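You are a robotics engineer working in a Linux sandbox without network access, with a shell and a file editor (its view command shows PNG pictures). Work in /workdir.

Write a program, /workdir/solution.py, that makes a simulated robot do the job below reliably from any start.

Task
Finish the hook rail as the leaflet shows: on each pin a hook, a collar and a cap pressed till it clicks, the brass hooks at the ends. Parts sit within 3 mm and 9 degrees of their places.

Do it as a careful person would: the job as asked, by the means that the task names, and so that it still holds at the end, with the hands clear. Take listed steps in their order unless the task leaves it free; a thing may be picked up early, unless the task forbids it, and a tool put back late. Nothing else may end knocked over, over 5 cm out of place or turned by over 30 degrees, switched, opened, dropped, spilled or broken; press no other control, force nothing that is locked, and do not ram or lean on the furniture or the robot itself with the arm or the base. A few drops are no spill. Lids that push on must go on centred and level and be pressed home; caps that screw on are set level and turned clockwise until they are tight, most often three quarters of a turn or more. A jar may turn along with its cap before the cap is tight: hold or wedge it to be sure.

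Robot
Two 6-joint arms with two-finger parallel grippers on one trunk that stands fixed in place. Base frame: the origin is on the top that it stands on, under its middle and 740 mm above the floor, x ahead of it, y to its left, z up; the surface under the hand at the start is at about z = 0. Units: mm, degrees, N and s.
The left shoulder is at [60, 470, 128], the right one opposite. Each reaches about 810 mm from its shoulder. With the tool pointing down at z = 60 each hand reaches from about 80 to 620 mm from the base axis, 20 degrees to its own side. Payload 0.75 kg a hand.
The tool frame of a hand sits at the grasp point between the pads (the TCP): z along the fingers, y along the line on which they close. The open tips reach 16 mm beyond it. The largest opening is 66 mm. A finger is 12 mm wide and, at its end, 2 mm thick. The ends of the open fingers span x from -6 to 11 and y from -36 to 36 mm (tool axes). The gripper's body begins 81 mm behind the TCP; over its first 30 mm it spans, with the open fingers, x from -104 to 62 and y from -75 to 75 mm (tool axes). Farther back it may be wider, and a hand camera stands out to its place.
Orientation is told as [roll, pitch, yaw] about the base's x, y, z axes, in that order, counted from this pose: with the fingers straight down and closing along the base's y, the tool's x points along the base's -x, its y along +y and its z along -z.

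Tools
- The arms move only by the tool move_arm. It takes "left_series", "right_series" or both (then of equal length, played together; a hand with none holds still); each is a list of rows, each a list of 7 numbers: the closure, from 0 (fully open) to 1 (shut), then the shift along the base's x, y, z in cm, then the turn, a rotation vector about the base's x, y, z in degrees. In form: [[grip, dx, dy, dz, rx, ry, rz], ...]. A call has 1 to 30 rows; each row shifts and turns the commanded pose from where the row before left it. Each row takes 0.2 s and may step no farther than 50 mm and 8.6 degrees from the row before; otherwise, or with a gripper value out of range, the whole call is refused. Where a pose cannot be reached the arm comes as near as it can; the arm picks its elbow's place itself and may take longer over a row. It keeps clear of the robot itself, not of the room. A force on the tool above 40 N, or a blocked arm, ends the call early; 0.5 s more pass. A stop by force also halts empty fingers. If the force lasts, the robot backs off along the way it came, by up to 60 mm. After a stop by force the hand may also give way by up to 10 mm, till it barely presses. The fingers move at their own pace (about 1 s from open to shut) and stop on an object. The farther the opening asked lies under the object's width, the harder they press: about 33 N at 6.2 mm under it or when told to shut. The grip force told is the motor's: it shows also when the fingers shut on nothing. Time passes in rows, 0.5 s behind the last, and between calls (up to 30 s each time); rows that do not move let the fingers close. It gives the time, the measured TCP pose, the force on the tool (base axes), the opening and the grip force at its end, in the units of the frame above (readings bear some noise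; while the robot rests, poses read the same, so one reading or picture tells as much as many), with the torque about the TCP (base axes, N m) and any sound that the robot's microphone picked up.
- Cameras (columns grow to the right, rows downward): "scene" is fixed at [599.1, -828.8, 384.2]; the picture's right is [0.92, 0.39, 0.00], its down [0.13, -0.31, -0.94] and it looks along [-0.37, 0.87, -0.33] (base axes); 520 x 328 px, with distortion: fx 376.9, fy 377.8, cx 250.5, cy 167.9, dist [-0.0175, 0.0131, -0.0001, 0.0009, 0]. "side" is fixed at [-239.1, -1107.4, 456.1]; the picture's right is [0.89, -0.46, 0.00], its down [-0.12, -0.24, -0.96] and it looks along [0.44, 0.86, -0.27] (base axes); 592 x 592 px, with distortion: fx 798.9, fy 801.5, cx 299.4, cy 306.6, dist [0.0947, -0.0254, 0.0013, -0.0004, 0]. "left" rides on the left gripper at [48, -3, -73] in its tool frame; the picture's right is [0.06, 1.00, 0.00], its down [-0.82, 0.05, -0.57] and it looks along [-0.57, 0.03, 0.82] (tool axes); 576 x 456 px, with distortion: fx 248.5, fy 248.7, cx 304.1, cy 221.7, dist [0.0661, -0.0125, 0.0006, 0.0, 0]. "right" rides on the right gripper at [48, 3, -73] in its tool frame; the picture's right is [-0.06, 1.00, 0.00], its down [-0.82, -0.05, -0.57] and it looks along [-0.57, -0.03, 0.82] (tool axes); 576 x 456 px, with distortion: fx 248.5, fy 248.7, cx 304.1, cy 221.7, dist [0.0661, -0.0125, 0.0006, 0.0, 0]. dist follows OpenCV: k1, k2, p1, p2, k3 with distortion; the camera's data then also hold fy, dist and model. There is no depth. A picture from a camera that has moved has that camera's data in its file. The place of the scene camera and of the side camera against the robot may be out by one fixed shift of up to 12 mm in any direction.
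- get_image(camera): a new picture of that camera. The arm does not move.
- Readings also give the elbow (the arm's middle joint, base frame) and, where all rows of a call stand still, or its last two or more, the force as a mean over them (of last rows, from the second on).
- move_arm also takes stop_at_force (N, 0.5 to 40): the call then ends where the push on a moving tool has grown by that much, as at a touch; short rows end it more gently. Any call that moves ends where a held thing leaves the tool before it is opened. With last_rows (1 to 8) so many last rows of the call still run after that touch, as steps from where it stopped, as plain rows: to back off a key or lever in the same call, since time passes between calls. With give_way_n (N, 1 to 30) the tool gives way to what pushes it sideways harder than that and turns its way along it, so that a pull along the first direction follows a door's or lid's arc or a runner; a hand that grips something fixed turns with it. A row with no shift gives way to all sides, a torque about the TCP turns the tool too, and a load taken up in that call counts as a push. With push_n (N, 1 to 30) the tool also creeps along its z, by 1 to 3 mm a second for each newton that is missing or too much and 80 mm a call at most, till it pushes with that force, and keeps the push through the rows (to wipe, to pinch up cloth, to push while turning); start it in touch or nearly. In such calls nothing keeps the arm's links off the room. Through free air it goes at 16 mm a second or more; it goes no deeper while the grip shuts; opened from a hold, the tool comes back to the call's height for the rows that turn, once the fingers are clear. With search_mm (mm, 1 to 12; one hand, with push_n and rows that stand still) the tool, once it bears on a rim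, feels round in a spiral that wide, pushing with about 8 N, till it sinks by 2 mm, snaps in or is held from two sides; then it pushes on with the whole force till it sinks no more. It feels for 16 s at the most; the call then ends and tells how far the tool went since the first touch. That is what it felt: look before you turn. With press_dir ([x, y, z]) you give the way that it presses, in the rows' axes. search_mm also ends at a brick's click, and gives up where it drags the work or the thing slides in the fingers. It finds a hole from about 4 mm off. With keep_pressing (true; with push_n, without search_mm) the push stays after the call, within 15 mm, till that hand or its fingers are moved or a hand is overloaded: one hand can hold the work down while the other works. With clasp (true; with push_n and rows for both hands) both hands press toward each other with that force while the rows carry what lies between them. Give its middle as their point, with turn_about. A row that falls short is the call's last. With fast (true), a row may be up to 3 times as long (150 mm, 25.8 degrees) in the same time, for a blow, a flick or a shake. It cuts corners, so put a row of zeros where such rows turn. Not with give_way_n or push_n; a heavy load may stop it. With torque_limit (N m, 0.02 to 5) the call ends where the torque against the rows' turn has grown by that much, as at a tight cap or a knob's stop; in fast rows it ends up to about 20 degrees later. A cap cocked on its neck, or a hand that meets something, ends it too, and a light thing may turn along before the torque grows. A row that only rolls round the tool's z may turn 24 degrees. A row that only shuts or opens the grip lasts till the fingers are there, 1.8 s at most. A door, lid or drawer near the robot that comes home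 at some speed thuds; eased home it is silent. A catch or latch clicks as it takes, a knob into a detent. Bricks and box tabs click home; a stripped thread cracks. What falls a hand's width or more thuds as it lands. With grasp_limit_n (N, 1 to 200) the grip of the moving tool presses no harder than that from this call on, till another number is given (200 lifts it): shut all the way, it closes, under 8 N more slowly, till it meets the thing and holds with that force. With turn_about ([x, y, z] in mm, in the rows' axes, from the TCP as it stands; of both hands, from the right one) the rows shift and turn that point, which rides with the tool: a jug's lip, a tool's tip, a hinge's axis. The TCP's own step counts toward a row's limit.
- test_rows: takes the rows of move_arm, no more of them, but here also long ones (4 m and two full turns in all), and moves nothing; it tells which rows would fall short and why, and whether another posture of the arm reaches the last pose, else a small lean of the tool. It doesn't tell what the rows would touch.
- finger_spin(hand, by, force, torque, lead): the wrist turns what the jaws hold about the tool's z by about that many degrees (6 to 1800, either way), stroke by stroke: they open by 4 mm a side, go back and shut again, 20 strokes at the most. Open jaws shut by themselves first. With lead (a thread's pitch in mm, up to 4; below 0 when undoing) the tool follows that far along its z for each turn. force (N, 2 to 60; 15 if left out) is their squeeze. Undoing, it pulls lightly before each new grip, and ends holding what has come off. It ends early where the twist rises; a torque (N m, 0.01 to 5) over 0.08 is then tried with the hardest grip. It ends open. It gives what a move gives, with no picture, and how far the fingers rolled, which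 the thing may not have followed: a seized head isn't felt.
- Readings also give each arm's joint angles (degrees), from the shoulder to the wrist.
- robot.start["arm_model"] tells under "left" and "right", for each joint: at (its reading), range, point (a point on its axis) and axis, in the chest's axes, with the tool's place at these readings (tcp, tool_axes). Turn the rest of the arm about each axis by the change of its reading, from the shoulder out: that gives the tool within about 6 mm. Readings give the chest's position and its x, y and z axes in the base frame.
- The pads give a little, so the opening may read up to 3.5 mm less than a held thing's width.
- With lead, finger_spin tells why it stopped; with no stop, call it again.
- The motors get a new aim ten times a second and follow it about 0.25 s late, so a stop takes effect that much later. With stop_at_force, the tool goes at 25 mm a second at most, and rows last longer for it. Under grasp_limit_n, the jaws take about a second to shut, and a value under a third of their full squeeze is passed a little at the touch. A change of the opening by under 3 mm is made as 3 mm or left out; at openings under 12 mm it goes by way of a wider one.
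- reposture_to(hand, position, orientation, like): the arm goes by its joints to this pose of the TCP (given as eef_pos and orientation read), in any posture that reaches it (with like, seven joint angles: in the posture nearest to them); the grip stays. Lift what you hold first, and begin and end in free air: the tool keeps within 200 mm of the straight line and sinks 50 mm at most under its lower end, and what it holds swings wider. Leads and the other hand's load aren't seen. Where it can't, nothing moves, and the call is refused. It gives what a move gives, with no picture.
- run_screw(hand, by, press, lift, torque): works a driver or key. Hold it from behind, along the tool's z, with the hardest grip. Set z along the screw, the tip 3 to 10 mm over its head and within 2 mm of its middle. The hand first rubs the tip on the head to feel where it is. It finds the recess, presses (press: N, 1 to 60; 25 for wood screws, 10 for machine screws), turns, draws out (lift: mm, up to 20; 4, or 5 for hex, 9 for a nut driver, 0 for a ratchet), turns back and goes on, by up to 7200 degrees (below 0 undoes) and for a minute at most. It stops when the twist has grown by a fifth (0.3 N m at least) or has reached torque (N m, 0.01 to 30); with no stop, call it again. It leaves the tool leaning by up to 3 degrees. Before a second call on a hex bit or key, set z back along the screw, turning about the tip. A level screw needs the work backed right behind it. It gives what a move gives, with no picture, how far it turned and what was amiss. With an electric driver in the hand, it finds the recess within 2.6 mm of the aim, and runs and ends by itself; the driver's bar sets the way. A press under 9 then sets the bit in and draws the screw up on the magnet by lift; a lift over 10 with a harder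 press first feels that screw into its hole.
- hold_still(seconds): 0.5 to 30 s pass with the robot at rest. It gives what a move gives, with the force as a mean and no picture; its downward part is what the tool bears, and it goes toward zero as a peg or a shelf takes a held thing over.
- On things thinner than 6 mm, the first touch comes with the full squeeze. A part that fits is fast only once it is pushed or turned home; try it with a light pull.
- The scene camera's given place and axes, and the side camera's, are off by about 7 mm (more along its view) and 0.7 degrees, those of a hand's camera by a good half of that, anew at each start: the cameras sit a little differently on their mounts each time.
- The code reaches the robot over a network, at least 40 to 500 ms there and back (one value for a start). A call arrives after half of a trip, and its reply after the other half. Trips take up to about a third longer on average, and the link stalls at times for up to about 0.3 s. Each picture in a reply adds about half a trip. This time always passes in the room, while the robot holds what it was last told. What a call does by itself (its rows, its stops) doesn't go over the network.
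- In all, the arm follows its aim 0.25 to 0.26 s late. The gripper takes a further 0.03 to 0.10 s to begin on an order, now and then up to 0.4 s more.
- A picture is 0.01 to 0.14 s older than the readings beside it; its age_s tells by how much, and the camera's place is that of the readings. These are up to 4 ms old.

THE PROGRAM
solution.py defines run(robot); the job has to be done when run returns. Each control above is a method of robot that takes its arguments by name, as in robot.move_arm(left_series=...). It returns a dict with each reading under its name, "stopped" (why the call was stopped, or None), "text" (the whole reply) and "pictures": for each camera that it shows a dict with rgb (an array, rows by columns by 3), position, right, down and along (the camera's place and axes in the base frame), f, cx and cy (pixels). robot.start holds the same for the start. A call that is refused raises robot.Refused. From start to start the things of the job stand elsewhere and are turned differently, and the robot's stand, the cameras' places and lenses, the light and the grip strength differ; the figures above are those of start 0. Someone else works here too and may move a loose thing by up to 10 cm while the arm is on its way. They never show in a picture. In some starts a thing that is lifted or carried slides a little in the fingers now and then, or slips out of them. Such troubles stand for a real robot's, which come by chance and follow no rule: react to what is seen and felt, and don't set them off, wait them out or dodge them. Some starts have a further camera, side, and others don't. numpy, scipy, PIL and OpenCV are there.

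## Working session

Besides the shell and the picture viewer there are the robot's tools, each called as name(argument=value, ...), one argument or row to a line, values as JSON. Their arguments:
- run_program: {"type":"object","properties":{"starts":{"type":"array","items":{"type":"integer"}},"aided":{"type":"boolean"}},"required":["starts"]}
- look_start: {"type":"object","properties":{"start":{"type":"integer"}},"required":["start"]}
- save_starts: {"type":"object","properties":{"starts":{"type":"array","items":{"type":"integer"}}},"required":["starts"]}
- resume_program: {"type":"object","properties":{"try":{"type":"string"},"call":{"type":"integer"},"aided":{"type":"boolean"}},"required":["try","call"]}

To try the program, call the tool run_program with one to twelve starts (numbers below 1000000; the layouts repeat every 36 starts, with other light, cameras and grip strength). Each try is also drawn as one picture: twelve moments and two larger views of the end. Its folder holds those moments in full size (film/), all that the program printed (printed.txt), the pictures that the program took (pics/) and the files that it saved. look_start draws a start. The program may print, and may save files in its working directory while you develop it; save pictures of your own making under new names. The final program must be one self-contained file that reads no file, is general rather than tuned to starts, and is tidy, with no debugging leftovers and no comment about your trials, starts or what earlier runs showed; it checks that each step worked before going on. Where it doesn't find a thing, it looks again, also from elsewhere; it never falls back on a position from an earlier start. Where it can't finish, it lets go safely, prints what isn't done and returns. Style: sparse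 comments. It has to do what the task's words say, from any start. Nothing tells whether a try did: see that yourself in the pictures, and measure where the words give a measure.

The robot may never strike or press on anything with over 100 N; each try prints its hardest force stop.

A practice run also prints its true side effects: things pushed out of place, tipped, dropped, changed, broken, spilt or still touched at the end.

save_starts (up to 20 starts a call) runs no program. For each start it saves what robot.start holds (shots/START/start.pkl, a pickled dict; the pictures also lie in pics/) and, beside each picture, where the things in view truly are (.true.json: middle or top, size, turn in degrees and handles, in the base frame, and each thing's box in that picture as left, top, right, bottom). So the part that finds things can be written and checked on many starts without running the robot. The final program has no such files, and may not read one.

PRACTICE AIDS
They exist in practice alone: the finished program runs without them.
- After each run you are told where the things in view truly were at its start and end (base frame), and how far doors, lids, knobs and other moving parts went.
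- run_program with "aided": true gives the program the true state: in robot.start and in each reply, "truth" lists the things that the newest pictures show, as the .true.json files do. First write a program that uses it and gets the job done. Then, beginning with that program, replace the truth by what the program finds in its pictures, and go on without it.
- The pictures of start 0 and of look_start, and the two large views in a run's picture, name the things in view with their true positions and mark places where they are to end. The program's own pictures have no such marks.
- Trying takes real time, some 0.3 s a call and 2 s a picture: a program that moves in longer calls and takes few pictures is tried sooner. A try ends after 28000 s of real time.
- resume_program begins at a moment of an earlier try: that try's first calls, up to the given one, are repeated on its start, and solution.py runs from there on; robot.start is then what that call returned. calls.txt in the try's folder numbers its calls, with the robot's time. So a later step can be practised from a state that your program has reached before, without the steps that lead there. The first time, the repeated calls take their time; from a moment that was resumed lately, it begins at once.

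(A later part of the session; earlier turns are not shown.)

View /tmp/m.png

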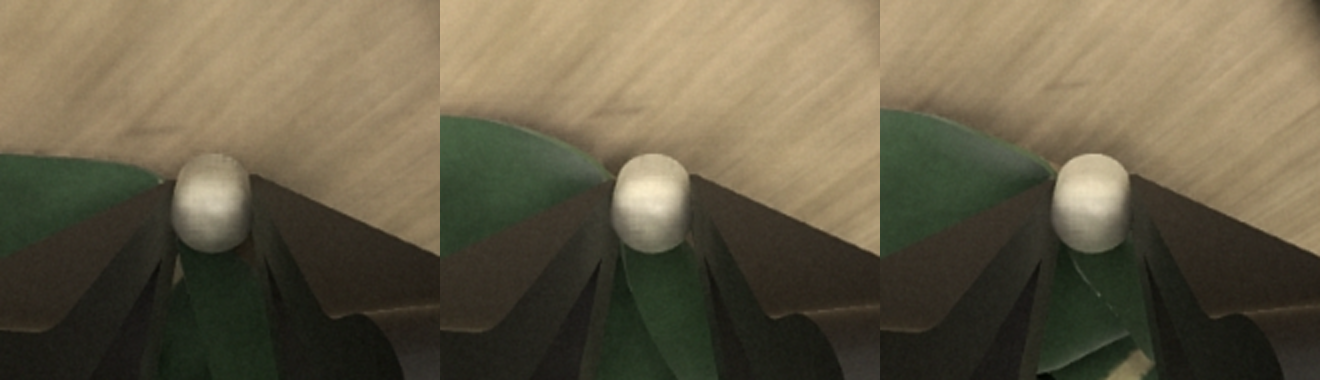

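```bash
cd /workdir; ls; wc -l src/*.py solution.py; cat src/e_bench.py
```

```text
__pycache__
pics
runs
shots
solution.py
src
start0
tools
   125 src/a_geometry.py
   197 src/b_calibration.py
   164 src/c_rail.py
   224 src/d_shapes.py
   236 src/e_bench.py
   209 src/f_arm.py
   264 src/g_planner.py
   480 src/h_job.py
  1883 solution.py
  3782 total


class Part:
    def __init__(self, shape, pose, score=1.0, shares=()):
        self.shape, self.pose, self.score, self.shares = shape, pose, score, shares
        self.failures, self.checked = 0, False

    @property
    def middle(self):
        return self.pose(self.shape.middle)

    @property
    def points(self):
        return self.pose(self.shape.points)

    @property
    def rank(self):
        return self.score * (1.25 if isinstance(self.shape, Hook) else 1.0)

    def overlaps(self, other):
        if (self.shape is BRASS) != (other.shape is BRASS):
            return False
        small, large = (other, self) if isinstance(self.shape, Hook) else (self, other)
        if isinstance(small.shape, Hook):
            return np.linalg.norm(small.middle - large.middle) < 20
        if isinstance(large.shape, Round):
            return np.linalg.norm((small.middle - large.middle)[:2]) < 12
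        return np.linalg.norm(large.points - small.middle, axis=1).min() < 7


class Bench:
    """The fixed things round the rail, and a relief of all that a hand has to clear."""
    BLOCKS = ((-170, 150, 440, BOARD_TOP), (-38, 38, 120, 30.0), (-26, 26, 206, RAIL_TOP + 1))
    LEAFLET, WALL = (170.0, 210.0, 0.55, 275.0), 375.0
    CORNER, CELL = np.array([-381.0, -761.0]), 2.0

    def __init__(self, rail, shoulders):
        self.frame = rail.shifted([0, 0, -RAIL_TOP])
        grid = np.stack(np.meshgrid(np.arange(400), np.arange(760), indexing="ij"), -1) * self.CELL + self.CORNER
        x, y = grid[..., 0], grid[..., 1]
        self.cells = self.frame(np.dstack([grid, np.zeros_like(x)]))
        foot, half, slope, top = self.LEAFLET
        self.fixed = np.maximum(self.floor(self.cells), np.clip((x - foot) / slope + 4, 0, top) * (np.abs(y) < half))
        self.fixed[x > self.WALL] = 900
        for shoulder in shoulders:
            self.fixed[np.linalg.norm((self.cells - shoulder)[..., :2], axis=-1) < 105] = 200
        self.open = ndi.binary_erosion((self.fixed <= self.floor(self.cells)) & (y < 600), iterations=2)
        self.cloth, self.tint, self.parts, self.bare = np.zeros(x.shape), {}, [], []

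    def floor(self, points, grown=0.0):
        local = self.frame.inv()(points)
        x, y, z = local[..., 0], np.abs(local[..., 1]), np.zeros(local.shape[:-1])
        for near, far, half, top in self.BLOCKS:
            z = np.where((x > near - grown) & (x < far + grown) & (y < half + grown), top, z)
        return z

    def index(self, points):
        cells = np.round((self.frame.inv()(points)[..., :2] - self.CORNER) / self.CELL).astype(int)
        return tuple(np.moveaxis(np.clip(cells, 0, np.array(self.fixed.shape) - 1), -1, 0))

    def relief(self, parts):
        heights = self.fixed.astype(np.float32)
        depth = ndi.distance_transform_edt(ndi.binary_opening(self.cloth > 0, iterations=4)) * self.CELL
        heights = np.maximum(heights, np.clip(depth - 6, 0, 45).astype(np.float32))
        for part in parts:
            np.maximum.at(heights, self.index(part.points), part.points[:, 2] + part.shape.skin)
        return heights

    def study(self, view):
        """Marks in a view the open bench top and what is greyer or yellower than its wood."""
        width, height = view.size
        pixels = np.stack(np.meshgrid(np.arange(0, width, 4), np.arange(0, height, 4)), -1) + 1.5
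        points, top = view.on_level(pixels, 12.0), view.pose.p[2]
        seen = np.linalg.norm((points - view.pose.p)[..., :2], axis=-1) < 1.25 * top
        seen &= self.open[self.index(points)]
        for level in np.arange(40, top - 40, 30.0):
            seen &= self.fixed[self.index(view.on_level(pixels, level))] < level
        shown, red, yellow = seen & view.shows(pixels), blur(view.red, 0.8), blur(view.yellow, 0.8)
        board = shown & (self.floor(points, -15.0) == BOARD_TOP) & (self.floor(points, 25.0) == BOARD_TOP)
        if board.sum() > 1000 or view.side not in self.tint:
            self.tint[view.side] = [np.median(sample(image, pixels)[board]) for image in (red, yellow)]
        red, yellow = red - self.tint[view.side][0], yellow - self.tint[view.side][1]
        view.grey = np.clip(np.minimum((-red - 0.055) / 0.035, -yellow / 0.03), 0, 1)
        view.bluish = -red
        size = disc(int(7500 / top) | 1)
        pale, golden = (cv2.morphologyEx(image, cv2.MORPH_TOPHAT, size) for image in (-blur(view.warm, 0.8), yellow))
        view.stains = np.minimum(pale / 0.07, 2.5 * view.grey), np.minimum(golden / 0.09, yellow / 0.07)
        green = sample(((red < -0.135) & (yellow > -0.035)).astype(np.float32), pixels) > 0.9
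        green = ndi.binary_opening(green & (self.floor(points, 10.0) == 0), iterations=2)
        green = ndi.binary_closing(np.pad(green, 4, "edge"), iterations=4)[4:-4, 4:-4]
        near = np.linalg.norm((self.cells - view.pose.p)[..., :2], axis=-1) < top
        at = (view.project(self.cells[near] + 12 * UP).T[::-1] - 1.5) / 4
        self.cloth[near] += ndi.map_coordinates(shown * (2.0 * green - 1), at, order=0)
        view.dim = np.median(sample(view.bright, pixels)[shown]) - 0.5 if shown.any() else 0.0
        view.free = cv2.resize((seen & ~green).astype(np.uint8), (width, height)) & (view.hidden == 0)
        view.bench = self

    def note(self, calibration, view, ignored):
        """Brings the list of loose parts up to date with a picture."""
        self.study(view)
        self.parts = [part for part in self.parts if not gone(part, view)]
        for found in spot_parts(calibration, self, view, ignored):
            twins = [part for part in self.parts if part.overlaps(found)]
            doubtful = (self.cloth[self.index(found.middle)] > 0
                        or any(np.linalg.norm(found.middle - place) < 25 for place in self.bare))
            if found.rank > 0.5 * doubtful and all(found.rank > 0.8 * part.rank for part in twins):
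                self.enter(found)

    def enter(self, found):
        twins = [part for part in self.parts if part.overlaps(found)]
        found.failures = max([found.failures] + [part.failures for part in twins])
        found.checked |= any(part.checked and part.shape is found.shape for part in twins)
        self.parts = [part for part in self.parts if part not in twins] + [found]

    def doubt(self, place):
        """Forgets the unchecked parts round a place, so that the next pictures find them anew."""
        self.parts = [part for part in self.parts if part.checked or np.linalg.norm(part.middle - place) > 45]

    def sunk(self, part):
        return max((self.floor(part.points, -8.0) - part.points[:, 2]).max() + part.shape.skin, 0.0)

    def settle(self, shape, R, middle):
        """The pose in which the shape, turned so, rests with its middle over that place."""
        points = (shape.points - shape.middle) @ R.T + middle
        lift = (self.floor(points, -4.0) - points[:, 2]).max() + shape.skin
        return Pose(middle + lift * UP - R @ shape.middle, R)


def gone(part, view):
    """Whether the picture shows bare bench where the part should be."""
    if view.sees(part.points).mean() < 0.9:
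        return False
    place = np.zeros(view.light.shape, np.uint8)
    part.shape.paint(place, view, part.pose, 1, 4.0)
    area = (view.stains[part.shape is BRASS][place > 0] > 1).sum() / scale_at(view, part.middle) ** 2
    return view.free[place > 0].mean() > 0.9 and area < 10


def guesses(bench, shape, view, pixel, radius, rotations, count):
    """The resting poses near a pixel that fit the picture best."""
    anchor = view.on_level(pixel, 20.0)
    scale = scale_at(view, anchor)
    steps = np.arange(-radius, radius + 0.1, 1.3) * scale
    shifts = np.stack(np.meshgrid(steps, steps), -1).reshape(-1, 2)
    level, found = bench.floor(anchor), []
    for R in rotations:
        height = shape.skin - ((shape.points - shape.middle) @ R[2]).min()
        pose = Pose(view.on_level(pixel, level + height) - R @ shape.middle, R)
        evidence = shape.traces(view, pose, np.zeros(1), shifts)[2]
        scores = np.clip(evidence, 0, 1).sum(0) / max(len(evidence), 25)
        upright = isinstance(shape, Round) and R[2, 2] > 0.9
        found.append((scores.max() + 0.2 * upright, R, pixel + shifts[scores.argmax()], height))
    poses = []
    for _, R, centre, height in sorted(found, key=lambda guess: -guess[0]):
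        for level in {0.0, BOARD_TOP, float(bench.floor(view.on_level(centre, RAIL_TOP + height)))}:
            middle = view.on_level(centre, level + height)
            for _ in range(3):
                middle = view.on_level(centre, bench.settle(shape, R, middle)(shape.middle)[2])
            pose = Pose(middle - R @ shape.middle, R)
            axes = np.s_[:, 2:] if isinstance(shape, Round) else np.s_[:, :]
            if all(np.linalg.norm(other(shape.middle) - middle) > 6 or np.abs(other.R - R)[axes].max() > 0.45
                   for other in poses):
                poses.append(pose)
        if len(poses) >= count:
            break
    return poses


def likeness(shape, view, pose):
    """How well a part accounts for the stain round it, and has the colour of its kind."""
    inner, outer = np.zeros((2, *view.light.shape), np.uint8)
    shape.paint(inner, view, pose, 1, 1.5)
    shape.paint(outer, view, pose, 1, 7.0 if isinstance(shape, Hook) else 12.0)
    stain = view.stains[shape is BRASS]
    if isinstance(shape, Round):
        stain = np.maximum(stain, 1.7 * view.grey * view.free)
    stain = np.clip(stain[outer > view.hidden] - 0.7, 0, 1)
    explained = stain[inner[outer > view.hidden] > 0].sum() / (stain.sum() + 3)
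    return (0.4 + 0.6 * explained) * shape.looks(view, pose)


def rate(calibration, shape, views, pose, loose=False):
    """The part as it appears in the last view, scored by how well the views bear it out."""
    spread = np.r_[4, 4, 4, 0.25, 0.25, 0.25] if loose else np.r_[4, 4, 0.4, 0.02, 0.02, 0.2]
    poses, shares, protest = align(shape, views, pose, calibration.apparent(views, pose(shape.middle), spread))
    borne = np.mean(shares * [likeness(shape, view, seen) for view, seen in zip(views, poses)])
    unusual = 0.06 * (pose.R[2, 2] < 0.9) + loose * (0.08 if isinstance(shape, Hook) else 0.15)
    return Part(shape, poses[-1], borne - 0.004 * protest - unusual, shares)


def spot_parts(calibration, bench, view, ignored):
    """All parts that one picture shows, apart from the ignored ones."""
    free, found = view.free.copy(), []
    for part in ignored:
        part.shape.paint(free, view, part.pose, 0, 4.0)
    for stain, shapes in zip(view.stains, ((STEEL, COLLAR, CAP), (BRASS,))):
        mask = free & (stain > 1)
        for _ in range(12):
            labels, count = ndi.label(cv2.dilate(mask, disc(int(1600 / view.pose.p[2]) | 1)))
            if not count:
                break
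            blob = labels == np.bincount(labels[mask > 0]).argmax()
            pixels = np.argwhere(blob & (mask > 0))[:, ::-1]
            pixel = (pixels.min(0) + pixels.max(0)) / 2
            scale = scale_at(view, view.on_level(pixel, 20.0))
            area, extent = len(pixels) / scale ** 2, np.ptp(pixels, axis=0).max() / scale
            if area < 20:
                break
            parts = [rate(calibration, shape, [view], pose) for shape in shapes if extent < 110
                     for pose in guesses(bench, shape, view, pixel,
                                         22 if isinstance(shape, Hook) else max(6, extent / 2), shape.resting, 3)]
            best = max(parts, key=lambda part: part.rank, default=None)
            if best and best.rank > 0.2:
                found.append(best)
                best.shape.paint(mask, view, best.pose, 0, 5.0)
            if mask[blob].sum() > 0.8 * len(pixels):
                mask[blob] = 0
    return found


def identify(calibration, bench, views, hint):
    """The part that the views show where the hinted one is thought to lie, however it rests."""
    shapes = (BRASS,) if hint.shape is BRASS else (STEEL, COLLAR, CAP)
    parts = []
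    for loose in (False, True)[:len(views)]:
        for shape in shapes:
            radius = 22 if isinstance(shape, Hook) else 9
            for view in views:
                poses = guesses(bench, shape, view, view.project(hint.middle), radius,
                                shape.leaning if loose else shape.resting, 6)
                parts += [rate(calibration, shape, views, pose, loose) for pose in poses]
        best = max(parts, key=lambda part: part.rank - 0.02 * max(bench.sunk(part) - 3, 0))
        if best.score > 0.7:
            break
    best.pose = best.pose.shifted(bench.sunk(best) * UP)
    return best
```

```bash
cd /workdir; cat src/g_planner.py
```

```text
def lofted(sections, spacing):
    """Points on a body that is given by rectangles: z, x from, x to, y from, y to."""
    sections, points = np.array(sections, float), []
    depths = np.linspace(sections[0, 0], sections[-1, 0], int(np.ptp(sections[:, 0]) / spacing) + 2)
    for z in depths:
        x0, x1, y0, y1 = (np.interp(-z, -sections[:, 0], column) for column in sections.T[1:])
        xs, ys = (np.linspace(a, b, int((b - a) / spacing) + 2) for a, b in ((x0, x1), (y0, y1)))
        points += [(x, y, z) for x in xs for y in ys if z == depths[0] or x in (x0, x1) or y in (y0, y1)]
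    return np.array(points)


TIP = lofted([(16, -1.6, 8.1, 0, 2), (-20, -14.5, 15.5, 3.6, 17.5)], 4.5)
LINK = lofted([(-20, -14.5, 15.5, 3.6, 17.5), (-45, -28, 25, 3, 25), (-81, -30, 30, 0, 42)], 16)
BODY = np.vstack([lofted([(-81, -30, 30, -75, 75), (-125, -40, 40, -75, 75), (-150, -45, 45, -45, 45),
                          (-240, -50, 50, -50, 50)], 22),
                  lofted([(-73, 40, 63, -15, 15), (-100, 30, 63, -15, 15)], 16),
                  lofted([(-95, -104, -30, -25, 25), (-125, -118, -30, -25, 25)], 18)])
ATTITUDES = np.array([about(0, roll) @ about(1, pitch) @ DOWN for roll in np.radians([0, -4, 4, -8, 8])
                      for pitch in np.radians(np.arange(-55, 56, 2.5))])
CRAMPED = 7.0


def jaws(points, gap):
    one = points + [0, gap / 2, 0]
    return np.r_[one, one * [1, -1, 1]]


def hull(gap):
    return np.r_[jaws(LINK, gap), BODY]


def pad_margin(points, length=22.0):
    """How far inside the finger's outline, up to this length, points of the tool frame lie."""
    x, back = points[..., 0], 16 - points[..., 2]
    return np.min([back, length - back, 0.94 * (x + 1.6 + 0.358 * back), 0.98 * (8.1 + 0.205 * back - x)], 0)


def snags(points, gap):
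    """Whether points of the tool frame lie in the way of fingers that are this far apart."""
    aside = np.abs(points[..., 1]) - gap / 2
    return ((pad_margin(points, 60.0) > -2) & (aside > 0) & (aside < 20)).any(-1)


def approach(R):
    """The steepest way out that runs along the fingers' faces."""
    return unit(UP - R[2, 1] * R[:, 1])


def reaches(arm, pose, rise=40.0):
    return min(arm.margin(pose), arm.margin(pose.shifted(rise * UP))) > 4


def facing(arm, place):
    """The hand straight down at a place, with the wrist in the middle of its range."""
    x, y, _ = place - arm.chain.shoulder
    return hand_down(place, np.arctan2(y, x))


def leaned(arm, pose, rise=0.0):
    """The pose, leaning outward as far as it takes to reach it, or None."""
    axis = unit(np.cross(pose.p - arm.chain.shoulder, UP))
    poses = (Pose(pose.p, turn(axis * angle) @ pose.R) for angle in np.radians([0, 5, 10, 15, 22, 30]))
    return next((pose for pose in poses if reaches(arm, pose, rise)), None)


class Grasp:
    """A pinch of a part: the tool's pose, the pinched point in the tool and the part in the tool."""

    def __init__(self, part, pose, point, width, opening, cost, firm=False):
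        self.shape, self.pose, self.point, self.held = part.shape, pose, np.array(point), pose.inv() @ part.pose
        self.width, self.opening, self.cost, self.firm = width, opening, cost, firm
        self.failures = 0

    @property
    def points(self):
        return self.held(self.shape.points)


class Room:
    """Plans grasps, releases and routes that clear the bench and the given parts."""

    def __init__(self, bench, parts):
        relief = bench.relief(parts)
        self.bench, self.parts = bench, parts
        self.grown = [cv2.dilate(relief, disc(size)) for size in (3, 7, 11)]

    def clearance(self, points, growth):
        return (points[..., 2] - self.grown[growth][self.bench.index(points)]).min(-1)

    def tightness(self, R, places, width, opening):
        """The cost of having the hand at each place; infinite where it would touch something."""
        places = np.reshape(places, (-1, 1, 3))
        body = hull(opening) @ R.T + places
        free = self.clearance(body, 1) > 2
        if not free.any():
            return np.full(len(free), np.inf)
        tips = np.r_[jaws(TIP, opening), jaws(TIP, width)] @ R.T + places
        near, far = self.clearance(tips, 0), self.clearance(body, 2)
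        cost = (0.4 * np.clip(2.4 - near, 0, None) + 0.6 * (self.clearance(tips, 1) < 0)
                + 0.3 * (self.clearance(tips, 2) < 0) + np.where(far > 4, 0.04 * np.clip(18 - far, 0, None), CRAMPED))
        return np.where((near > 0.5) & free, cost, np.inf)

    def plain_grasps(self, arm, part):
        """Grasps from straight above, as they are needed to put a part on its pin."""
        shape, found = part.shape, []
        if part.pose.R[2, 2] < 0.98:
            return found
        yaw = np.arctan2(part.pose.R[1, 0], part.pose.R[0, 0])
        for spin in np.radians(np.arange(0, 360, 15)) if isinstance(shape, Round) else [0.0]:
            level = Part(shape, Pose(part.pose.p, about(2, yaw + spin)))
            pose = level.pose @ shape.hold
            for opening, cost in ((36.0, 0.0), (shape.width + 12, 0.4)) if reaches(arm, pose) else ():
                cost += self.tightness(pose.R, pose.p, shape.width, opening)[0]
                cost += 0.1 * abs(arm.joints(pose)[5] - arm.q[5])
                found.append(Grasp(level, pose, [3.25, 0, 13], shape.width, opening, cost, firm=True))
        return sorted((grasp for grasp in found if grasp.cost < CRAMPED), key=lambda grasp: grasp.cost)

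    def grasps(self, arm, part):
        """Every way to pinch a part, with the hand leaning as far as there is room."""
        found = []
        points = np.array([(x, 0, z) for x in (3.25, 0.5, 6, -2, 8.5, -3.5, 10) for z in (12, 13.5, 10, 15, 7)])
        for centre, axis, width, contacts in part.shape.pinches(part.pose.R):
            axis, centre = part.pose.R @ axis, part.pose(centre)
            if abs(axis[2]) > 0.65:
                continue
            z = unit(axis[2] * axis - UP)
            for y in (axis, -axis):
                for pitch in np.radians(np.arange(-55, 56, 5)):
                    R = np.c_[np.cross(y, z), y, z] @ about(1, pitch)
                    if not reaches(arm, Pose(centre - R @ points[0], R)):
                        continue
                    margins = pad_margin((part.pose(contacts) - centre) @ R + points[:, None, None]).max(2).min(1)
                    base = np.where(margins > 1.4, 0.5 * np.clip(4 - margins, 0, None), np.inf)
                    base += 0.4 * abs(pitch) + abs(axis[2]) + 0.7 * (width < 6)
                    inside = (part.points - centre) @ R + points[:, None]
                    base[snags(inside, width + 2)] = np.inf
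                    passing = np.concatenate([inside - out * approach(R) @ R for out in (8, 16, 24)], 1)
                    for opening, cost in ((width + 16, 0.0), (width + 9, 0.5)) if base.min() < np.inf else ():
                        places = centre - points @ R.T
                        costs = self.tightness(R, places, width, opening)
                        if abs(axis[2]) > 0.1:
                            costs = np.maximum(costs, self.tightness(R, places + 22 * approach(R), opening, opening))
                        costs += np.where(snags(passing, opening - 5), np.inf, base + cost)
                        for k in np.argsort(costs)[:3]:
                            if costs[k] < np.inf:
                                found.append(Grasp(part, Pose(places[k], R), points[k], width, opening, costs[k]))
        return found

    def landings(self, grasp):
        """Attitudes in which to let go over a flat top, best first:
        cost, the tool's turn, its height over the top and whether the part will stand."""
        shape, ups = grasp.shape, ATTITUDES[:, 2]
        lowest = (grasp.points @ ups.T).min(0) - shape.skin
        tips = (jaws(TIP[:12], grasp.opening) @ ups.T).min(0)
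        heights = np.max([-lowest, 1.2 - tips, 8 - (hull(grasp.opening) @ ups.T).min(0)], 0)
        drops = heights + lowest
        standing, lying = shape.tilts(ups @ grasp.held.R)
        stands = standing < 0.6 * shape.topples
        costs = np.where(stands, 2 * standing / shape.topples, np.where(lying < 0.45, 6 + lying, np.inf))
        costs += drops * np.where(stands, 0.1 / shape.topples, 0.1) + 0.4 * np.arccos(-ups[:, 2])
        costs[drops > 9] = np.inf
        return [(costs[k], ATTITUDES[k], heights[k], stands[k]) for k in np.argsort(costs)[:4] if costs[k] < np.inf]

    def spots(self, taker):
        """Free places on the board with their costs, best where both arms reach."""
        grid = [(x, y, BOARD_TOP) for x in (-135, -110, -85) for y in range(-400, 401, 25)]
        places = self.bench.frame(grid)
        costs = np.abs(places[:, 1]) / 150 + np.abs(np.array(grid)[:, 0] + 110) / 150
        costs += [0 if reaches(taker, facing(taker, place + 20 * UP), 100.0) else 3 for place in places]
        for part in self.parts:
            gaps = np.linalg.norm((places[:, None] - part.points[::4])[..., :2], axis=2).min(1)
            costs += np.clip(55 - gaps, 0, None) / 8
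        return [(costs[k], places[k]) for k in np.argsort(costs)[:12]]

    def release(self, arm, grasp, taker, spots):
        """Cost and pose of the best release from which the taker can go on."""
        shape, options = grasp.shape, []
        for cost, attitude, height, stands in self.landings(grasp):
            for yaw in np.radians(np.arange(0, 360, 15)):
                R = about(2, yaw) @ attitude
                for extra, place in spots:
                    pose = Pose(place - R @ grasp.held(shape.middle) * [1, 1, 0] + height * UP, R)
                    extra += 0.002 * np.linalg.norm(pose.p - arm.pose.p)
                    rest = R @ grasp.held.R
                    if not stands:
                        toward = rest[:, 2] @ unit((arm.chain.shoulder - place) * [1, 1, 0])
                        extra += abs(np.arccos(abs(toward) if shape is COLLAR else toward) - 0.55)
                    elif isinstance(shape, Hook):
                        extra += 0.3 * (1 - rest[0, 0])
                    options.append((cost + extra, pose, stands))
        best = np.inf, None
        for cost, pose, stands in sorted(options, key=lambda option: option[0]):
            if cost > best[0]:
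                break
            if reaches(arm, pose, 70.0):
                if stands and isinstance(shape, Hook):
                    rest = pose @ grasp.held
                    again = Pose(rest.p, about(2, np.arctan2(rest.R[1, 0], rest.R[0, 0]))) @ shape.hold
                    cost += 2 * (taker.margin(again) < 15)
                cost += self.tightness(pose.R, pose.p + 2 * UP, grasp.width, grasp.opening)[0]
                cost += 0.05 * abs(arm.joints(pose)[5] - arm.q[5])
                best = min(best, (cost, pose), key=lambda option: option[0])
        return best

    def restaging(self, arm, part, taker, scatter):
        """The best grasp for setting a part down anew, upright if that can be done, or None.
        Where there is no other, the closing fingers may twist the part a little."""
        spots, options = self.spots(taker), []
        twisted = (Part(part.shape, moved(part.shape, part.pose, np.r_[0, 0, 0, twist * UP]))
                   for twist in np.radians([0, 5, -5, 10, -10]))
        for grasp in next(filter(None, (self.grasps(arm, other) for other in twisted)), []):
            for cost, *_ in self.landings(grasp)[:1]:
                grasp.cost += scatter()
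                options.append((grasp.cost + cost, grasp))
        best = np.inf, None
        for least, grasp in sorted(options, key=lambda option: option[0])[:25]:
            if least < best[0] - 0.7:
                total = grasp.cost + self.release(arm, grasp, taker, spots)[0]
                best = min(best, (total, grasp), key=lambda option: option[0])
        return best[1]

    def viewpoint(self, arm, point, height, earlier):
        """A pose from which the hand's camera sees a point well, and otherwise than before."""
        options = []
        for yaw in np.radians(np.arange(0, 360, 20)):
            for back, aside in ((0, 0), (25, 0), (20, 45), (20, -45)):
                pose = leaned(arm, hand_down([*point[:2], height], yaw) @ Pose([-back, aside, 0]))
                tightness = self.tightness(pose.R, pose.p - 8 * UP, Arm.OPEN, Arm.OPEN)[0] if pose else np.inf
                if tightness >= CRAMPED:
                    continue
                sight = unit(pose([48, 0, -73]) - point)
                ray = point - 5 * UP + np.outer(np.arange(2, 90, 2.0), sight)
                cost = tightness + 0.5 * (self.bench.fixed[self.bench.index(ray)] > ray[:, 2]).sum()
                cost += 0.15 * abs(arm.joints(pose)[5] - arm.q[5]) + 3 * (1 + pose.R[2, 2]) + (back + abs(aside)) / 120
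                for view in earlier:
                    cost += 6 * max(0.0, 0.4 - np.linalg.norm(sight - unit(view.pose.p - point)))
                options.append((cost, pose))
        return min(options, key=lambda option: option[0], default=(np.inf, None))[1]

    def route(self, arm, goal, load, lowest):
        """Poses that lead up, across and down to the goal, as low as clears everything."""
        cloud = np.r_[jaws(TIP[::3], max(arm.gap, Arm.OPEN * (1 - arm.closure))), hull(arm.gap), load]

        def lifted(pose, level):
            pose = pose.shifted(max(level - pose(cloud)[:, 2].min(), 0) * UP)
            inward = unit((arm.chain.shoulder - pose.p) * [1, 1, 0])
            poses = [pose.shifted(inward * shift) for shift in range(0, 100, 5)]
            return next((pose for pose in poses if arm.margin(pose) > 2), pose)

        def drawn_in(pose):
            return pose.shifted([min(self.bench.frame.p[0] - 30 - pose.p[0], 0), 0, 0])

        best = -np.inf, None
        for level in [level for level in (48, 66, 85, 106, 130, 160) if level >= lowest]:
            first, last = lifted(arm.pose, level), lifted(goal, level)
            for poses in ([first, last], [first, drawn_in(first), drawn_in(last), last]):
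                path = [q for a, b in zip(poses, poses[1:]) for q in arm.line(arm.joints(a), arm.joints(b), 15.0)]
                clear = min(self.clearance(arm.calibration.tool(arm.side, q)(cloud), 2) for q in path)
                best = max(best, (clear, poses), key=lambda option: option[0])
                if clear > 11:
                    return poses
        return best[1]
```

```bash
cd /workdir; cat src/h_job.py
```

```text
class Missing(Exception):
    """No loose part of the kind was found."""


class Job:
    STEPS = ([(BRASS, 4), (BRASS, 0)] + [(STEEL, pin) for pin in (3, 2, 1)]
             + [(shape, pin) for shape in (COLLAR, CAP) for pin in range(5)])
    SIGN = {"left": 1, "right": -1}

    def __init__(self, robot):
        chest, model = np.round(robot.start["chest position"]), robot.start["arm_model"]
        self.calibration = Calibration({side: Chain(chest + model[side]["point"][1]) for side in self.SIGN})
        self.arms = [Arm(robot, side, self.calibration) for side in self.SIGN]
        self.arm = self.bench = self.load = None
        self.fitted, self.undone = [[] for _ in PINS], list(self.STEPS)
        self.random = np.random.default_rng(0)

    def on_pin(self, pin, height):
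        return self.calibration.rail() @ Pose([*PINS[pin, :2], height])

    def fixtures(self):
        rail = self.calibration.rail()
        posts = [Part(shape, rail @ Pose([*place[:2], 0])) for shape, places in ((PIN, PINS), (STUD, STUDS))
                 for place in places]
        return posts + [Part(shape, self.on_pin(pin, shape.seat))
                        for pin, shapes in enumerate(self.fitted) for shape in shapes]

    def room(self, without=None):
        loose = [part for part in self.bench.parts if part.rank > 0.33 and not (without and part.overlaps(without))]
        return Room(self.bench, self.fixtures() + loose)

    def home(self, arm):
        return hand_down([260, 400 * self.SIGN[arm.side], 230])

    def use(self, arm):
        if self.arm not in (arm, None):
            self.travel(self.home(self.arm))
        self.arm = arm

    def travel(self, goal):
        arm = self.arm
        hooks_about = not all(self.fitted)
        load = self.load.points if self.load else np.zeros((0, 3))
        across = self.room().route(arm, goal, load, 85 if hooks_about else 48)
        path = [arm.q]
        for pose, step in [(across[0], 18.0)] + [(pose, 35.0) for pose in across] + [(across[-1], 35.0), (goal, 18.0)]:
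            path += arm.line(path[-1], arm.joints(pose), step)
        shares = (1 / 3, 2 / 3, 1) if self.load and not self.load.firm else (1,)
        arm.follow([a + (b - a) * share for a, b in zip(path, path[1:]) for share in shares])
        for _ in range(2):
            miss = goal.minus(arm.pose)
            if np.linalg.norm(miss[:3]) < 7 and np.linalg.norm(miss[3:]) < 0.07:
                return
            arm.go(goal, step=15.0)
        raise Trouble("the arm did not get to its place")

    def calibrate(self):
        left, right = self.arms
        right.go(self.home(right))
        for place in ([300, 60, 280], [290, 200, 280], [380, 130, 250], [240, 20, 250]):
            left.go(hand_down(place))
            if find_rail(self.calibration, left.look()):
                break
        else:
            raise Trouble("the rail was not found")
        for arm in self.arms:
            sign, seen = self.SIGN[arm.side], 0
            for _ in range(2):
                x, y = self.calibration.x[-3:-1] * [1, sign]
                end, middle = max(y + 160, 40), max(y + 80, 30)
                for ahead, aside, z, yaw, gap in ((10, end, 200, 0, 66), (20, middle, 105, 0, 66),
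                                                  (-10, end, 115, -70, 46), (-20, end, 100, -180, 33),
                                                  (-5, middle, 105, -180, 16)):
                    arm.closure = 1 - gap / Arm.OPEN
                    arm.go(hand_down([x + ahead, sign * aside, z], np.radians(sign * yaw)))
                    view = arm.look()
                    seen += sight_rail(self.calibration, view, np.r_[PINS, STUDS])
                    if gap < 40:
                        sight_fingers(self.calibration, view)
                arm.go(arm.pose.shifted(40 * UP), self.home(arm))
                trace("calibrated", arm.side, seen, self.calibration.x[-3:])
                if seen >= 15:
                    break
            else:
                raise Trouble("the rail's pins were not found")
        self.bench = Bench(self.calibration.rail(), [arm.chain.shoulder for arm in self.arms])

    def look_round(self):
        view = self.arm.look()
        self.bench.note(self.calibration, view, self.fixtures())
        return view

    def survey(self, places, enough=lambda: False, yaw=0.0):
        """Looks down on these places of the bench until enough has been seen."""
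        for place in places:
            if enough():
                break
            arm = self.arms[int(place[1] < 0)]
            pose = hand_down([*place[:2], 170], yaw)
            pose = leaned(arm, pose.shifted(-15 * pose.R[:, 0]))
            if pose and self.room().tightness(pose.R, pose.p, Arm.OPEN, Arm.OPEN)[0] < CRAMPED:
                with suppress(Trouble):
                    self.use(arm)
                    arm.closure = 0.0
                    self.travel(pose)
                    self.look_round()

    def stations(self, sides, ahead=(0, -140, 130)):
        rows = [[(x, y, 0) for x in (ahead if k % 2 == 0 else ahead[::-1])] for k, y in enumerate(sides)]
        return self.bench.frame(np.vstack(rows))

    def count(self, shape):
        return sum(part.shape is shape and part.rank > 0.5 for part in self.bench.parts)

    def search(self, shape, middle):
        """Looks for a part that has gone from this place, in widening circles."""
        had = self.count(shape)
        places = [middle + [dx, dy, 0] for dx, dy in ((0, 0), (-110, 0), (110, 0), (0, 150), (0, -150))]
        self.survey(places, lambda: self.count(shape) > had)

    def servers(self, shape, pin):
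        """The arms that can bring this part to this pin, the nearer one first."""
        pose = self.on_pin(pin, shape.seat) @ shape.hold
        arms = sorted(self.arms, key=lambda arm: np.linalg.norm(arm.chain.shoulder - pose.p))
        return arms[:1] + [arm for arm in arms[1:] if reaches(arm, pose, 80.0) and arm.joints(pose)[2] > np.radians(56)]

    def inspect(self, hint, servers):
        """Has a close look at a part; gives it as it is, with the views of it, or None."""
        place = hint.middle + 10 * UP
        arms = [arm for arm in servers if reaches(arm, facing(arm, place), 80.0)]
        arms += sorted((arm for arm in self.arms if arm not in arms and leaned(arm, facing(arm, place))),
                       key=lambda arm: np.linalg.norm(arm.chain.shoulder - place))
        part, views = None, []
        for extra in (20, 0, 0) if arms else ():
            self.use(arms[hint.failures // 2 % len(arms)])
            room, known = self.room(), part or hint
            heights = known.points[:, 2].max() + extra + np.array([45, 70, 110])
            poses = (room.viewpoint(self.arm, known.middle, height, views) for height in heights)
            pose = next(filter(None, poses), None)
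            if pose is None:
                break
            self.arm.closure = 0.0
            self.travel(pose)
            views.append(self.look_round())
            if gone(known, views[-1]):
                part = None
                break
            known = next((seen for seen in self.bench.parts if seen.overlaps(known)), known)
            part = identify(self.calibration, self.bench, views, known)
            trace("inspect", self.arm.side, len(views), part)
            if part.rank > (0.42 if len(views) > 1 else 0.68 if part.pose.R[2, 2] > 0.98 else 9):
                break
        self.bench.parts = [other for other in self.bench.parts if not other.overlaps(hint)]
        if part is None or part.rank < 0.38:
            self.bench.bare.append(hint.middle)
            return None, views
        part.failures, part.checked = hint.failures, True
        self.bench.enter(part)
        return part, views

    def find(self, shape, pin):
        """Finds a loose part of this kind and leaves the hand over it."""
        place = self.on_pin(pin, 0).p

        def order(part):
            if part.shape is shape and (part.checked or part.rank > 0.5):
                return 0, part.failures, np.linalg.norm(part.middle - place)
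            return 1, -part.rank - 0.2 * (part.shape is shape)

        def likely(part):
            return part.shape is shape or BRASS not in (shape, part.shape) and not part.checked and part.score < 0.75

        for least, yaw in ((0.35, np.pi / 2), (0.3, -np.pi / 2), (0.2, None)):
            for _ in range(12):
                hints = [part for part in self.bench.parts if part.rank > least and likely(part)]
                if not hints:
                    break
                hint = min(hints, key=order)
                part, views = self.inspect(hint, self.servers(shape, pin))
                if part and part.shape is shape:
                    return part, views
                if part is None and hint.rank > 0.5:
                    self.search(hint.shape, hint.middle)
            if yaw is not None:
                sign = 1 if isinstance(shape, Hook) else -1
                places = self.stations(sign * np.array([520, 380, 240, 100, -40, -180, -320, -460]), (-220, 0, 200))
                self.survey(places, lambda: self.count(shape), yaw * sign)
        raise Missing(shape.name)

    def fetch(self, shape, pin):
        part, views = self.find(shape, pin)
        room, arm, servers = self.room(part), self.arm, self.servers(shape, pin)
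        part.failures += 1
        grasps = room.plain_grasps(arm, part) if part.failures < 3 else []
        grasp = grasps[0] if grasps else room.restaging(
            arm, part, servers[0], lambda: 0.4 * (part.failures - 1) * self.random.random())
        if grasp is None:
            self.bench.doubt(part.middle)
            raise Trouble("there is no room to grasp it")
        trace("grasp", bool(grasps), grasp)
        arm.closure = 1 - grasp.opening / Arm.OPEN
        self.travel(grasp.pose.shifted(22 * approach(grasp.pose.R)))
        self.pick(part, grasp, views)

    def pick(self, part, grasp, views):
        arm = self.arm
        view = arm.look()
        self.bench.study(view)
        level = abs(part.pose.R[2]).max() > 0.985
        seen = rate(self.calibration, part.shape, views + [view], part.pose, not level)
        trace("hover", seen, seen.shares, seen.pose.minus(part.pose))
        if seen.shares[-1] < 0.45 * np.mean(part.shares) or np.linalg.norm(seen.middle - part.middle) > 10:
            raise Trouble("the part is not where it was")
        change = seen.pose @ part.pose.inv()
        R = about(2, turn_vector(change.R)[2]) @ grasp.pose.R
        goal = Pose(change(grasp.pose(grasp.point)) - R @ grasp.point, R)
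        arm.go(goal.shifted(6 * approach(R)), step=10.0)
        arm.ease(goal, grasp.point)
        miss = arm.pose(grasp.point) - goal(grasp.point)
        if miss[2] < 5:
            miss = arm.trim(goal, grasp.point, 0.7)
        if np.abs(miss).max() > 2.5:
            raise Trouble("the fingers did not get down to the part")
        grasp.held = grasp.held.shifted(-(miss @ R) * [1, 0, 1])
        arm.grip(0.0)
        trace("shut", miss, arm.gap, grasp.width)
        give = 0.9 if grasp.width > 40 and part.failures < 3 else 4.0
        if not -give < arm.gap - grasp.width < 2.5:
            arm.grip(grasp.opening)
            raise Trouble("the fingers did not close on the part")
        self.load = grasp
        self.bench.parts.remove(part)
        arm.go(goal.shifted(20 * UP), step=8.0 if grasp.firm else 3.0)

    def weigh(self, view):
        """Sees how the part sits in the fingers and hides it in the view; tells whether it sits fit to mount."""
        load, camera, hook = self.load, view.pose, isinstance(self.load.shape, Hook)
        view.pose = view.mount
        narrow = np.diag(np.r_[1.2, 0.6, 0.7, 0.02, 0.03, 0.03] ** 2)
        wide = np.diag(np.r_[2.0, 0.6, 3.0, 0.02, 0.1, 0.03] ** 2)
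        (pose,), (share,), _ = align(load.shape, [view], load.held, narrow)
        options = [(share + (0.12 if hook else 0.25), pose)]
        starts = [(x, 0, z, 0, pitch, 0) for x in (-3, 0, 3) for z in (0, 4) for pitch in (-0.17, 0, 0.17)]
        for start in starts if share < (0.8 if hook else 0.5) else ():
            (slid,), (found,), _ = align(load.shape, [view], moved(load.shape, load.held, np.array(start)), wide)
            options.append((found - 0.01 * np.linalg.norm(slid.minus(load.held)[:3]), slid))
        merit, best = max(options, key=lambda option: option[0])
        trace("weigh", share, merit, best.minus(load.held) * np.r_[1, 1, 1, 57, 57, 57])
        if merit > 0.45:
            load.held = best
        load.shape.paint(view.hidden, view, load.held, 1, 3.0)
        view.pose = camera
        return merit > 0.55 and (hook or best is pose)

    def put_down(self, taker):
        arm, load = self.arm, self.load
        for look in (True, False):
            room = self.room()
            pose = room.release(arm, load, taker, room.spots(taker))[1]
            if pose is None:
                raise Trouble("there is no room to set the part down")
            if look or np.linalg.norm(pose.minus(arm.pose)[[0, 1, 5]] * [1, 1, 50]) > 20:
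                self.travel(pose.shifted(50 * UP))
            if look:
                view = arm.look()
                self.weigh(view)
                self.bench.note(self.calibration, view, self.fixtures())
        arm.go(pose.shifted(5 * UP), step=10.0)
        arm.ease(pose.shifted(-0.5 * UP), load.point, free=False)
        if arm.pose(load.point)[2] > pose(load.point)[2] + 1:
            arm.ease(pose.shifted(-0.5 * UP), load.point, free=False)
        trace("put", arm.pose(load.point) - pose(load.point), Part(load.shape, arm.pose @ load.held))
        self.let_go()
        self.bench.enter(Part(load.shape, arm.pose @ load.held, 0.6))
        arm.go(arm.pose.shifted(45 * UP), step=10.0)

    def let_go(self):
        self.arm.relax()
        opening, self.load = self.load.opening, None
        self.arm.grip(opening)

    def showing(self, view, shape, pin):
        """The pose at which a part appears on a pin, and the share of it that the view bears out."""
        pose = self.on_pin(pin, shape.seat)
        spread = self.calibration.apparent([view], pose.p, np.r_[1.5, 1.5, 0.5, 0.01, 0.01, 0.04])
        (seen,), (share,), _ = align(shape, [view], pose, spread)
        trace("  pin", pin, shape.name, share, seen.minus(pose) * np.r_[1, 1, 1, 57, 57, 57])
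        return seen, share

    def sight(self, view, skipped=None):
        """Finds the rail anew by what is on it."""
        self.calibration.loosen_rail(0.2, 0.001)
        marks, known = [], []
        for pin, shapes in enumerate(self.fitted):
            if pin == skipped or not shapes:
                marks += [PINS[pin], STUDS[pin]] * (pin != skipped)
            elif np.linalg.norm((self.on_pin(pin, 0).p - view.pose.p)[:2]) < 140:
                shape = shapes[-1]
                seen, share = self.showing(view, shape, pin)
                if share > 0.45:
                    known.append([*PINS[pin, :2], shape.seat + shape.crown, *view.project(seen(shape.crown * UP))])
        sight_rail(self.calibration, view, np.reshape(marks, (-1, 3)), known)
        trace("sight", self.calibration.x[-3:] * [1, 1, 57])

    def mounting(self, pin, height):
        """The tool's pose that holds the load over a pin at this height."""
        shape, held = self.load.shape, self.load.held
        if isinstance(shape, Round):
            held = Pose(held.p, turn(np.cross(-UP, held.R[:, 2])) @ shape.hold.R)
        return self.on_pin(pin, height) @ held.inv()

    def can_mount(self, pin):
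        load = self.load
        off = load.held.minus(load.shape.hold.inv())
        lean = np.linalg.norm(load.held.R[:, 2] + UP if isinstance(load.shape, Round) else off[3:])
        return (self.arm in self.servers(load.shape, pin) and load.failures < 3 and lean < 0.2
                and np.abs(off[:3]).max() < 4.5 and reaches(self.arm, self.mounting(pin, load.shape.seat), 30.0))

    def mount(self, pin):
        """Puts the load on a pin and lets go; tells whether it is home."""
        arm, load, shape = self.arm, self.load, self.load.shape
        self.travel(self.mounting(pin, 32 if isinstance(shape, Hook) else 58))
        view = arm.look()
        if not (self.weigh(view) and self.can_mount(pin)):
            load.failures += 3
            raise Trouble("the part has slid in the fingers")
        self.sight(view, pin if isinstance(shape, Hook) else None)
        load.failures += 1
        arm.heard = ""
        try:
            self.thread(pin)
            if shape is CAP:
                self.click(load.held.p)
        except Trouble:
            if not (shape is CAP and arm.clicked):
                raise
        clicked = shape is CAP and arm.clicked
        self.let_go()
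        self.fitted[pin].append(shape)
        with suppress(Trouble):
            arm.go(arm.pose.shifted(30 * UP), step=8.0)
        if not self.confirm(pin) and not clicked:
            self.fitted[pin].pop()
            self.search(shape, self.on_pin(pin, 0).p)
            raise Trouble("the part is not on its pin")
        return shape is not CAP or clicked or any(self.push_home(pin) for _ in range(3))

    def thread(self, pin):
        """Brings the load's hole over the pin and feels it down to its seat."""
        arm, shape, point = self.arm, self.load.shape, self.load.held.p
        foot, over = self.on_pin(pin, 0).p, self.mounting(pin, 23.5)
        arm.go(over.shifted(6 * UP), step=10.0)
        arm.ease(over, point)
        miss = arm.trim(over, point, 0.6, 1.5)
        trace("over", arm.pose(point) - foot)
        if np.hypot(*miss[:2]) > 1.8 or miss[2] > 4:
            raise Trouble("the hand did not settle over the pin")
        self.calibration.loosen_rail(1.2, 0.008)
        entered = arm.feel_down(foot, point, 17.0, 18.8, (0.8, 1.4, 2.0, 2.6))
        off = (arm.pose(point) - foot) * [1, 1, 0]
        trace("entered", entered, arm.pose(point) - foot)
        if not entered or np.linalg.norm(off) > 3.5:
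            raise Trouble("the part did not go onto its pin")
        rest = shape.seat + (shape is CAP)
        arm.go(self.mounting(pin, rest).shifted(off), step=4.0, free=False)
        seated = arm.feel_down(foot + off, point, rest - 3, rest + 2.4, (0.6, 1.2))
        trace("seated", seated, arm.pose(point) - foot)
        if not seated or np.linalg.norm((arm.pose(point) - foot)[:2]) > 4.2:
            raise Trouble("the part did not go down its pin")

    def click(self, point):
        """Presses ever harder till the cap clicks, or the fingers slide on it."""
        arm = self.arm
        q, start = arm.q, arm.pose(point)[2]
        for force in (9, 13, 17, 21, 25, 30, 35):
            if arm.clicked or arm.pose(point)[2] < start - 4.5:
                break
            arm.press(q, point, force)
            trace("press", force, arm.pose(point)[2] - start, arm.reply[arm.side + "_contact_force"], arm.heard)

    def push_home(self, pin):
        """Presses a cap that stands on its pin with the shut fingertips; tells whether it clicked."""
        arm, point = self.arm, np.array([3.25, 0, 16])
        top = self.on_pin(pin, CAP.seat + CAP.crown + 1)
        goal = top @ Pose(point, CAP.hold.R).inv()
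        with suppress(Trouble):
            arm.go(goal.shifted(14 * UP), step=8.0)
            arm.grip(0.0)
            arm.go(goal.shifted(5 * UP), step=4.0)
            arm.trim(goal.shifted(3 * UP), point, 0.6)
            arm.feel_down(top.p, point, -2.5, 0.0, ())
            self.click(point)
            arm.relax()
        with suppress(Trouble):
            arm.go(goal.shifted(20 * UP), step=8.0, free=False)
        return arm.clicked

    def confirm(self, pin):
        """Looks, from up to two places, whether the top part of a pin is there."""
        shape = self.fitted[pin][-1]
        for again in (False, True):
            if again:
                self.arm.closure = 0.0
                with suppress(Trouble):
                    self.travel(self.on_pin(pin, 85) @ Pose([-25, 0, 0], CAP.hold.R))
            view = self.arm.look()
            needed = max(0.4, self.showing(view, COLLAR, pin)[1]) if shape is CAP else 0.55
            if self.showing(view, shape, pin)[1] > needed:
                self.sight(view)
                return True
        return False

    def recover(self):
        arm, load = self.arm, self.load
        place = arm.pose.p
        lost = load and arm.gap < max(load.width - 4.5, 0.3)
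        if lost:
            self.load = None
        elif not load and arm.closure > 0.9:
            arm.grip(30.0)
        up = leaned(arm, arm.pose.shifted(min(max(110 - place[2], 0), 45) * UP))
        arm.go(up or arm.pose, step=10.0, free=False)
        if lost:
            self.search(load.shape, place)

    def fit(self, shape, pin):
        """Brings a part onto a pin; tells whether it is home."""
        troubled = False
        for _ in range(16):
            try:
                if troubled:
                    troubled = False
                    self.recover()
                if not self.load:
                    self.fetch(shape, pin)
                if self.load.shape is shape and self.can_mount(pin):
                    return self.mount(pin)
                self.put_down(self.servers(shape, pin)[0])
            except Trouble as trouble:
                trace("TROUBLE", trouble)
                print(f"Setback with the {shape.name} for pin {pin + 1}: {trouble}")
                troubled = True
        return False

    def work(self):
        self.calibrate()
        self.survey(self.stations((230, 430)))
        self.survey(self.stations((-230, -430)))
        trace("survey", *self.bench.parts)
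        for shape, pin in self.STEPS:
            trace("=====", shape.name, pin)
            ready = len(self.fitted[pin]) == {COLLAR: 1, CAP: 2}.get(shape, 0)
            with suppress(Missing):
                if ready and self.fit(shape, pin):
                    self.undone.remove((shape, pin))

    def withdraw(self):
        """Sets down what is still held and takes the hands clear."""
        for _ in range(3 if self.arm else 0):
            with suppress(Trouble):
                if self.load:
                    self.recover()
                if self.load:
                    self.put_down(self.arm)
                return self.travel(self.home(self.arm))


def run(robot):
    job = Job(robot)
    try:
        job.work()
    except (Trouble, ValueError) as trouble:
        print("Stopped:", trouble)
    job.withdraw()
    for shape, pin in job.undone:
        print(f"Not done: {shape.name} on pin {pin + 1}")
    if not job.undone:
        print("The hook rail is finished.")
```

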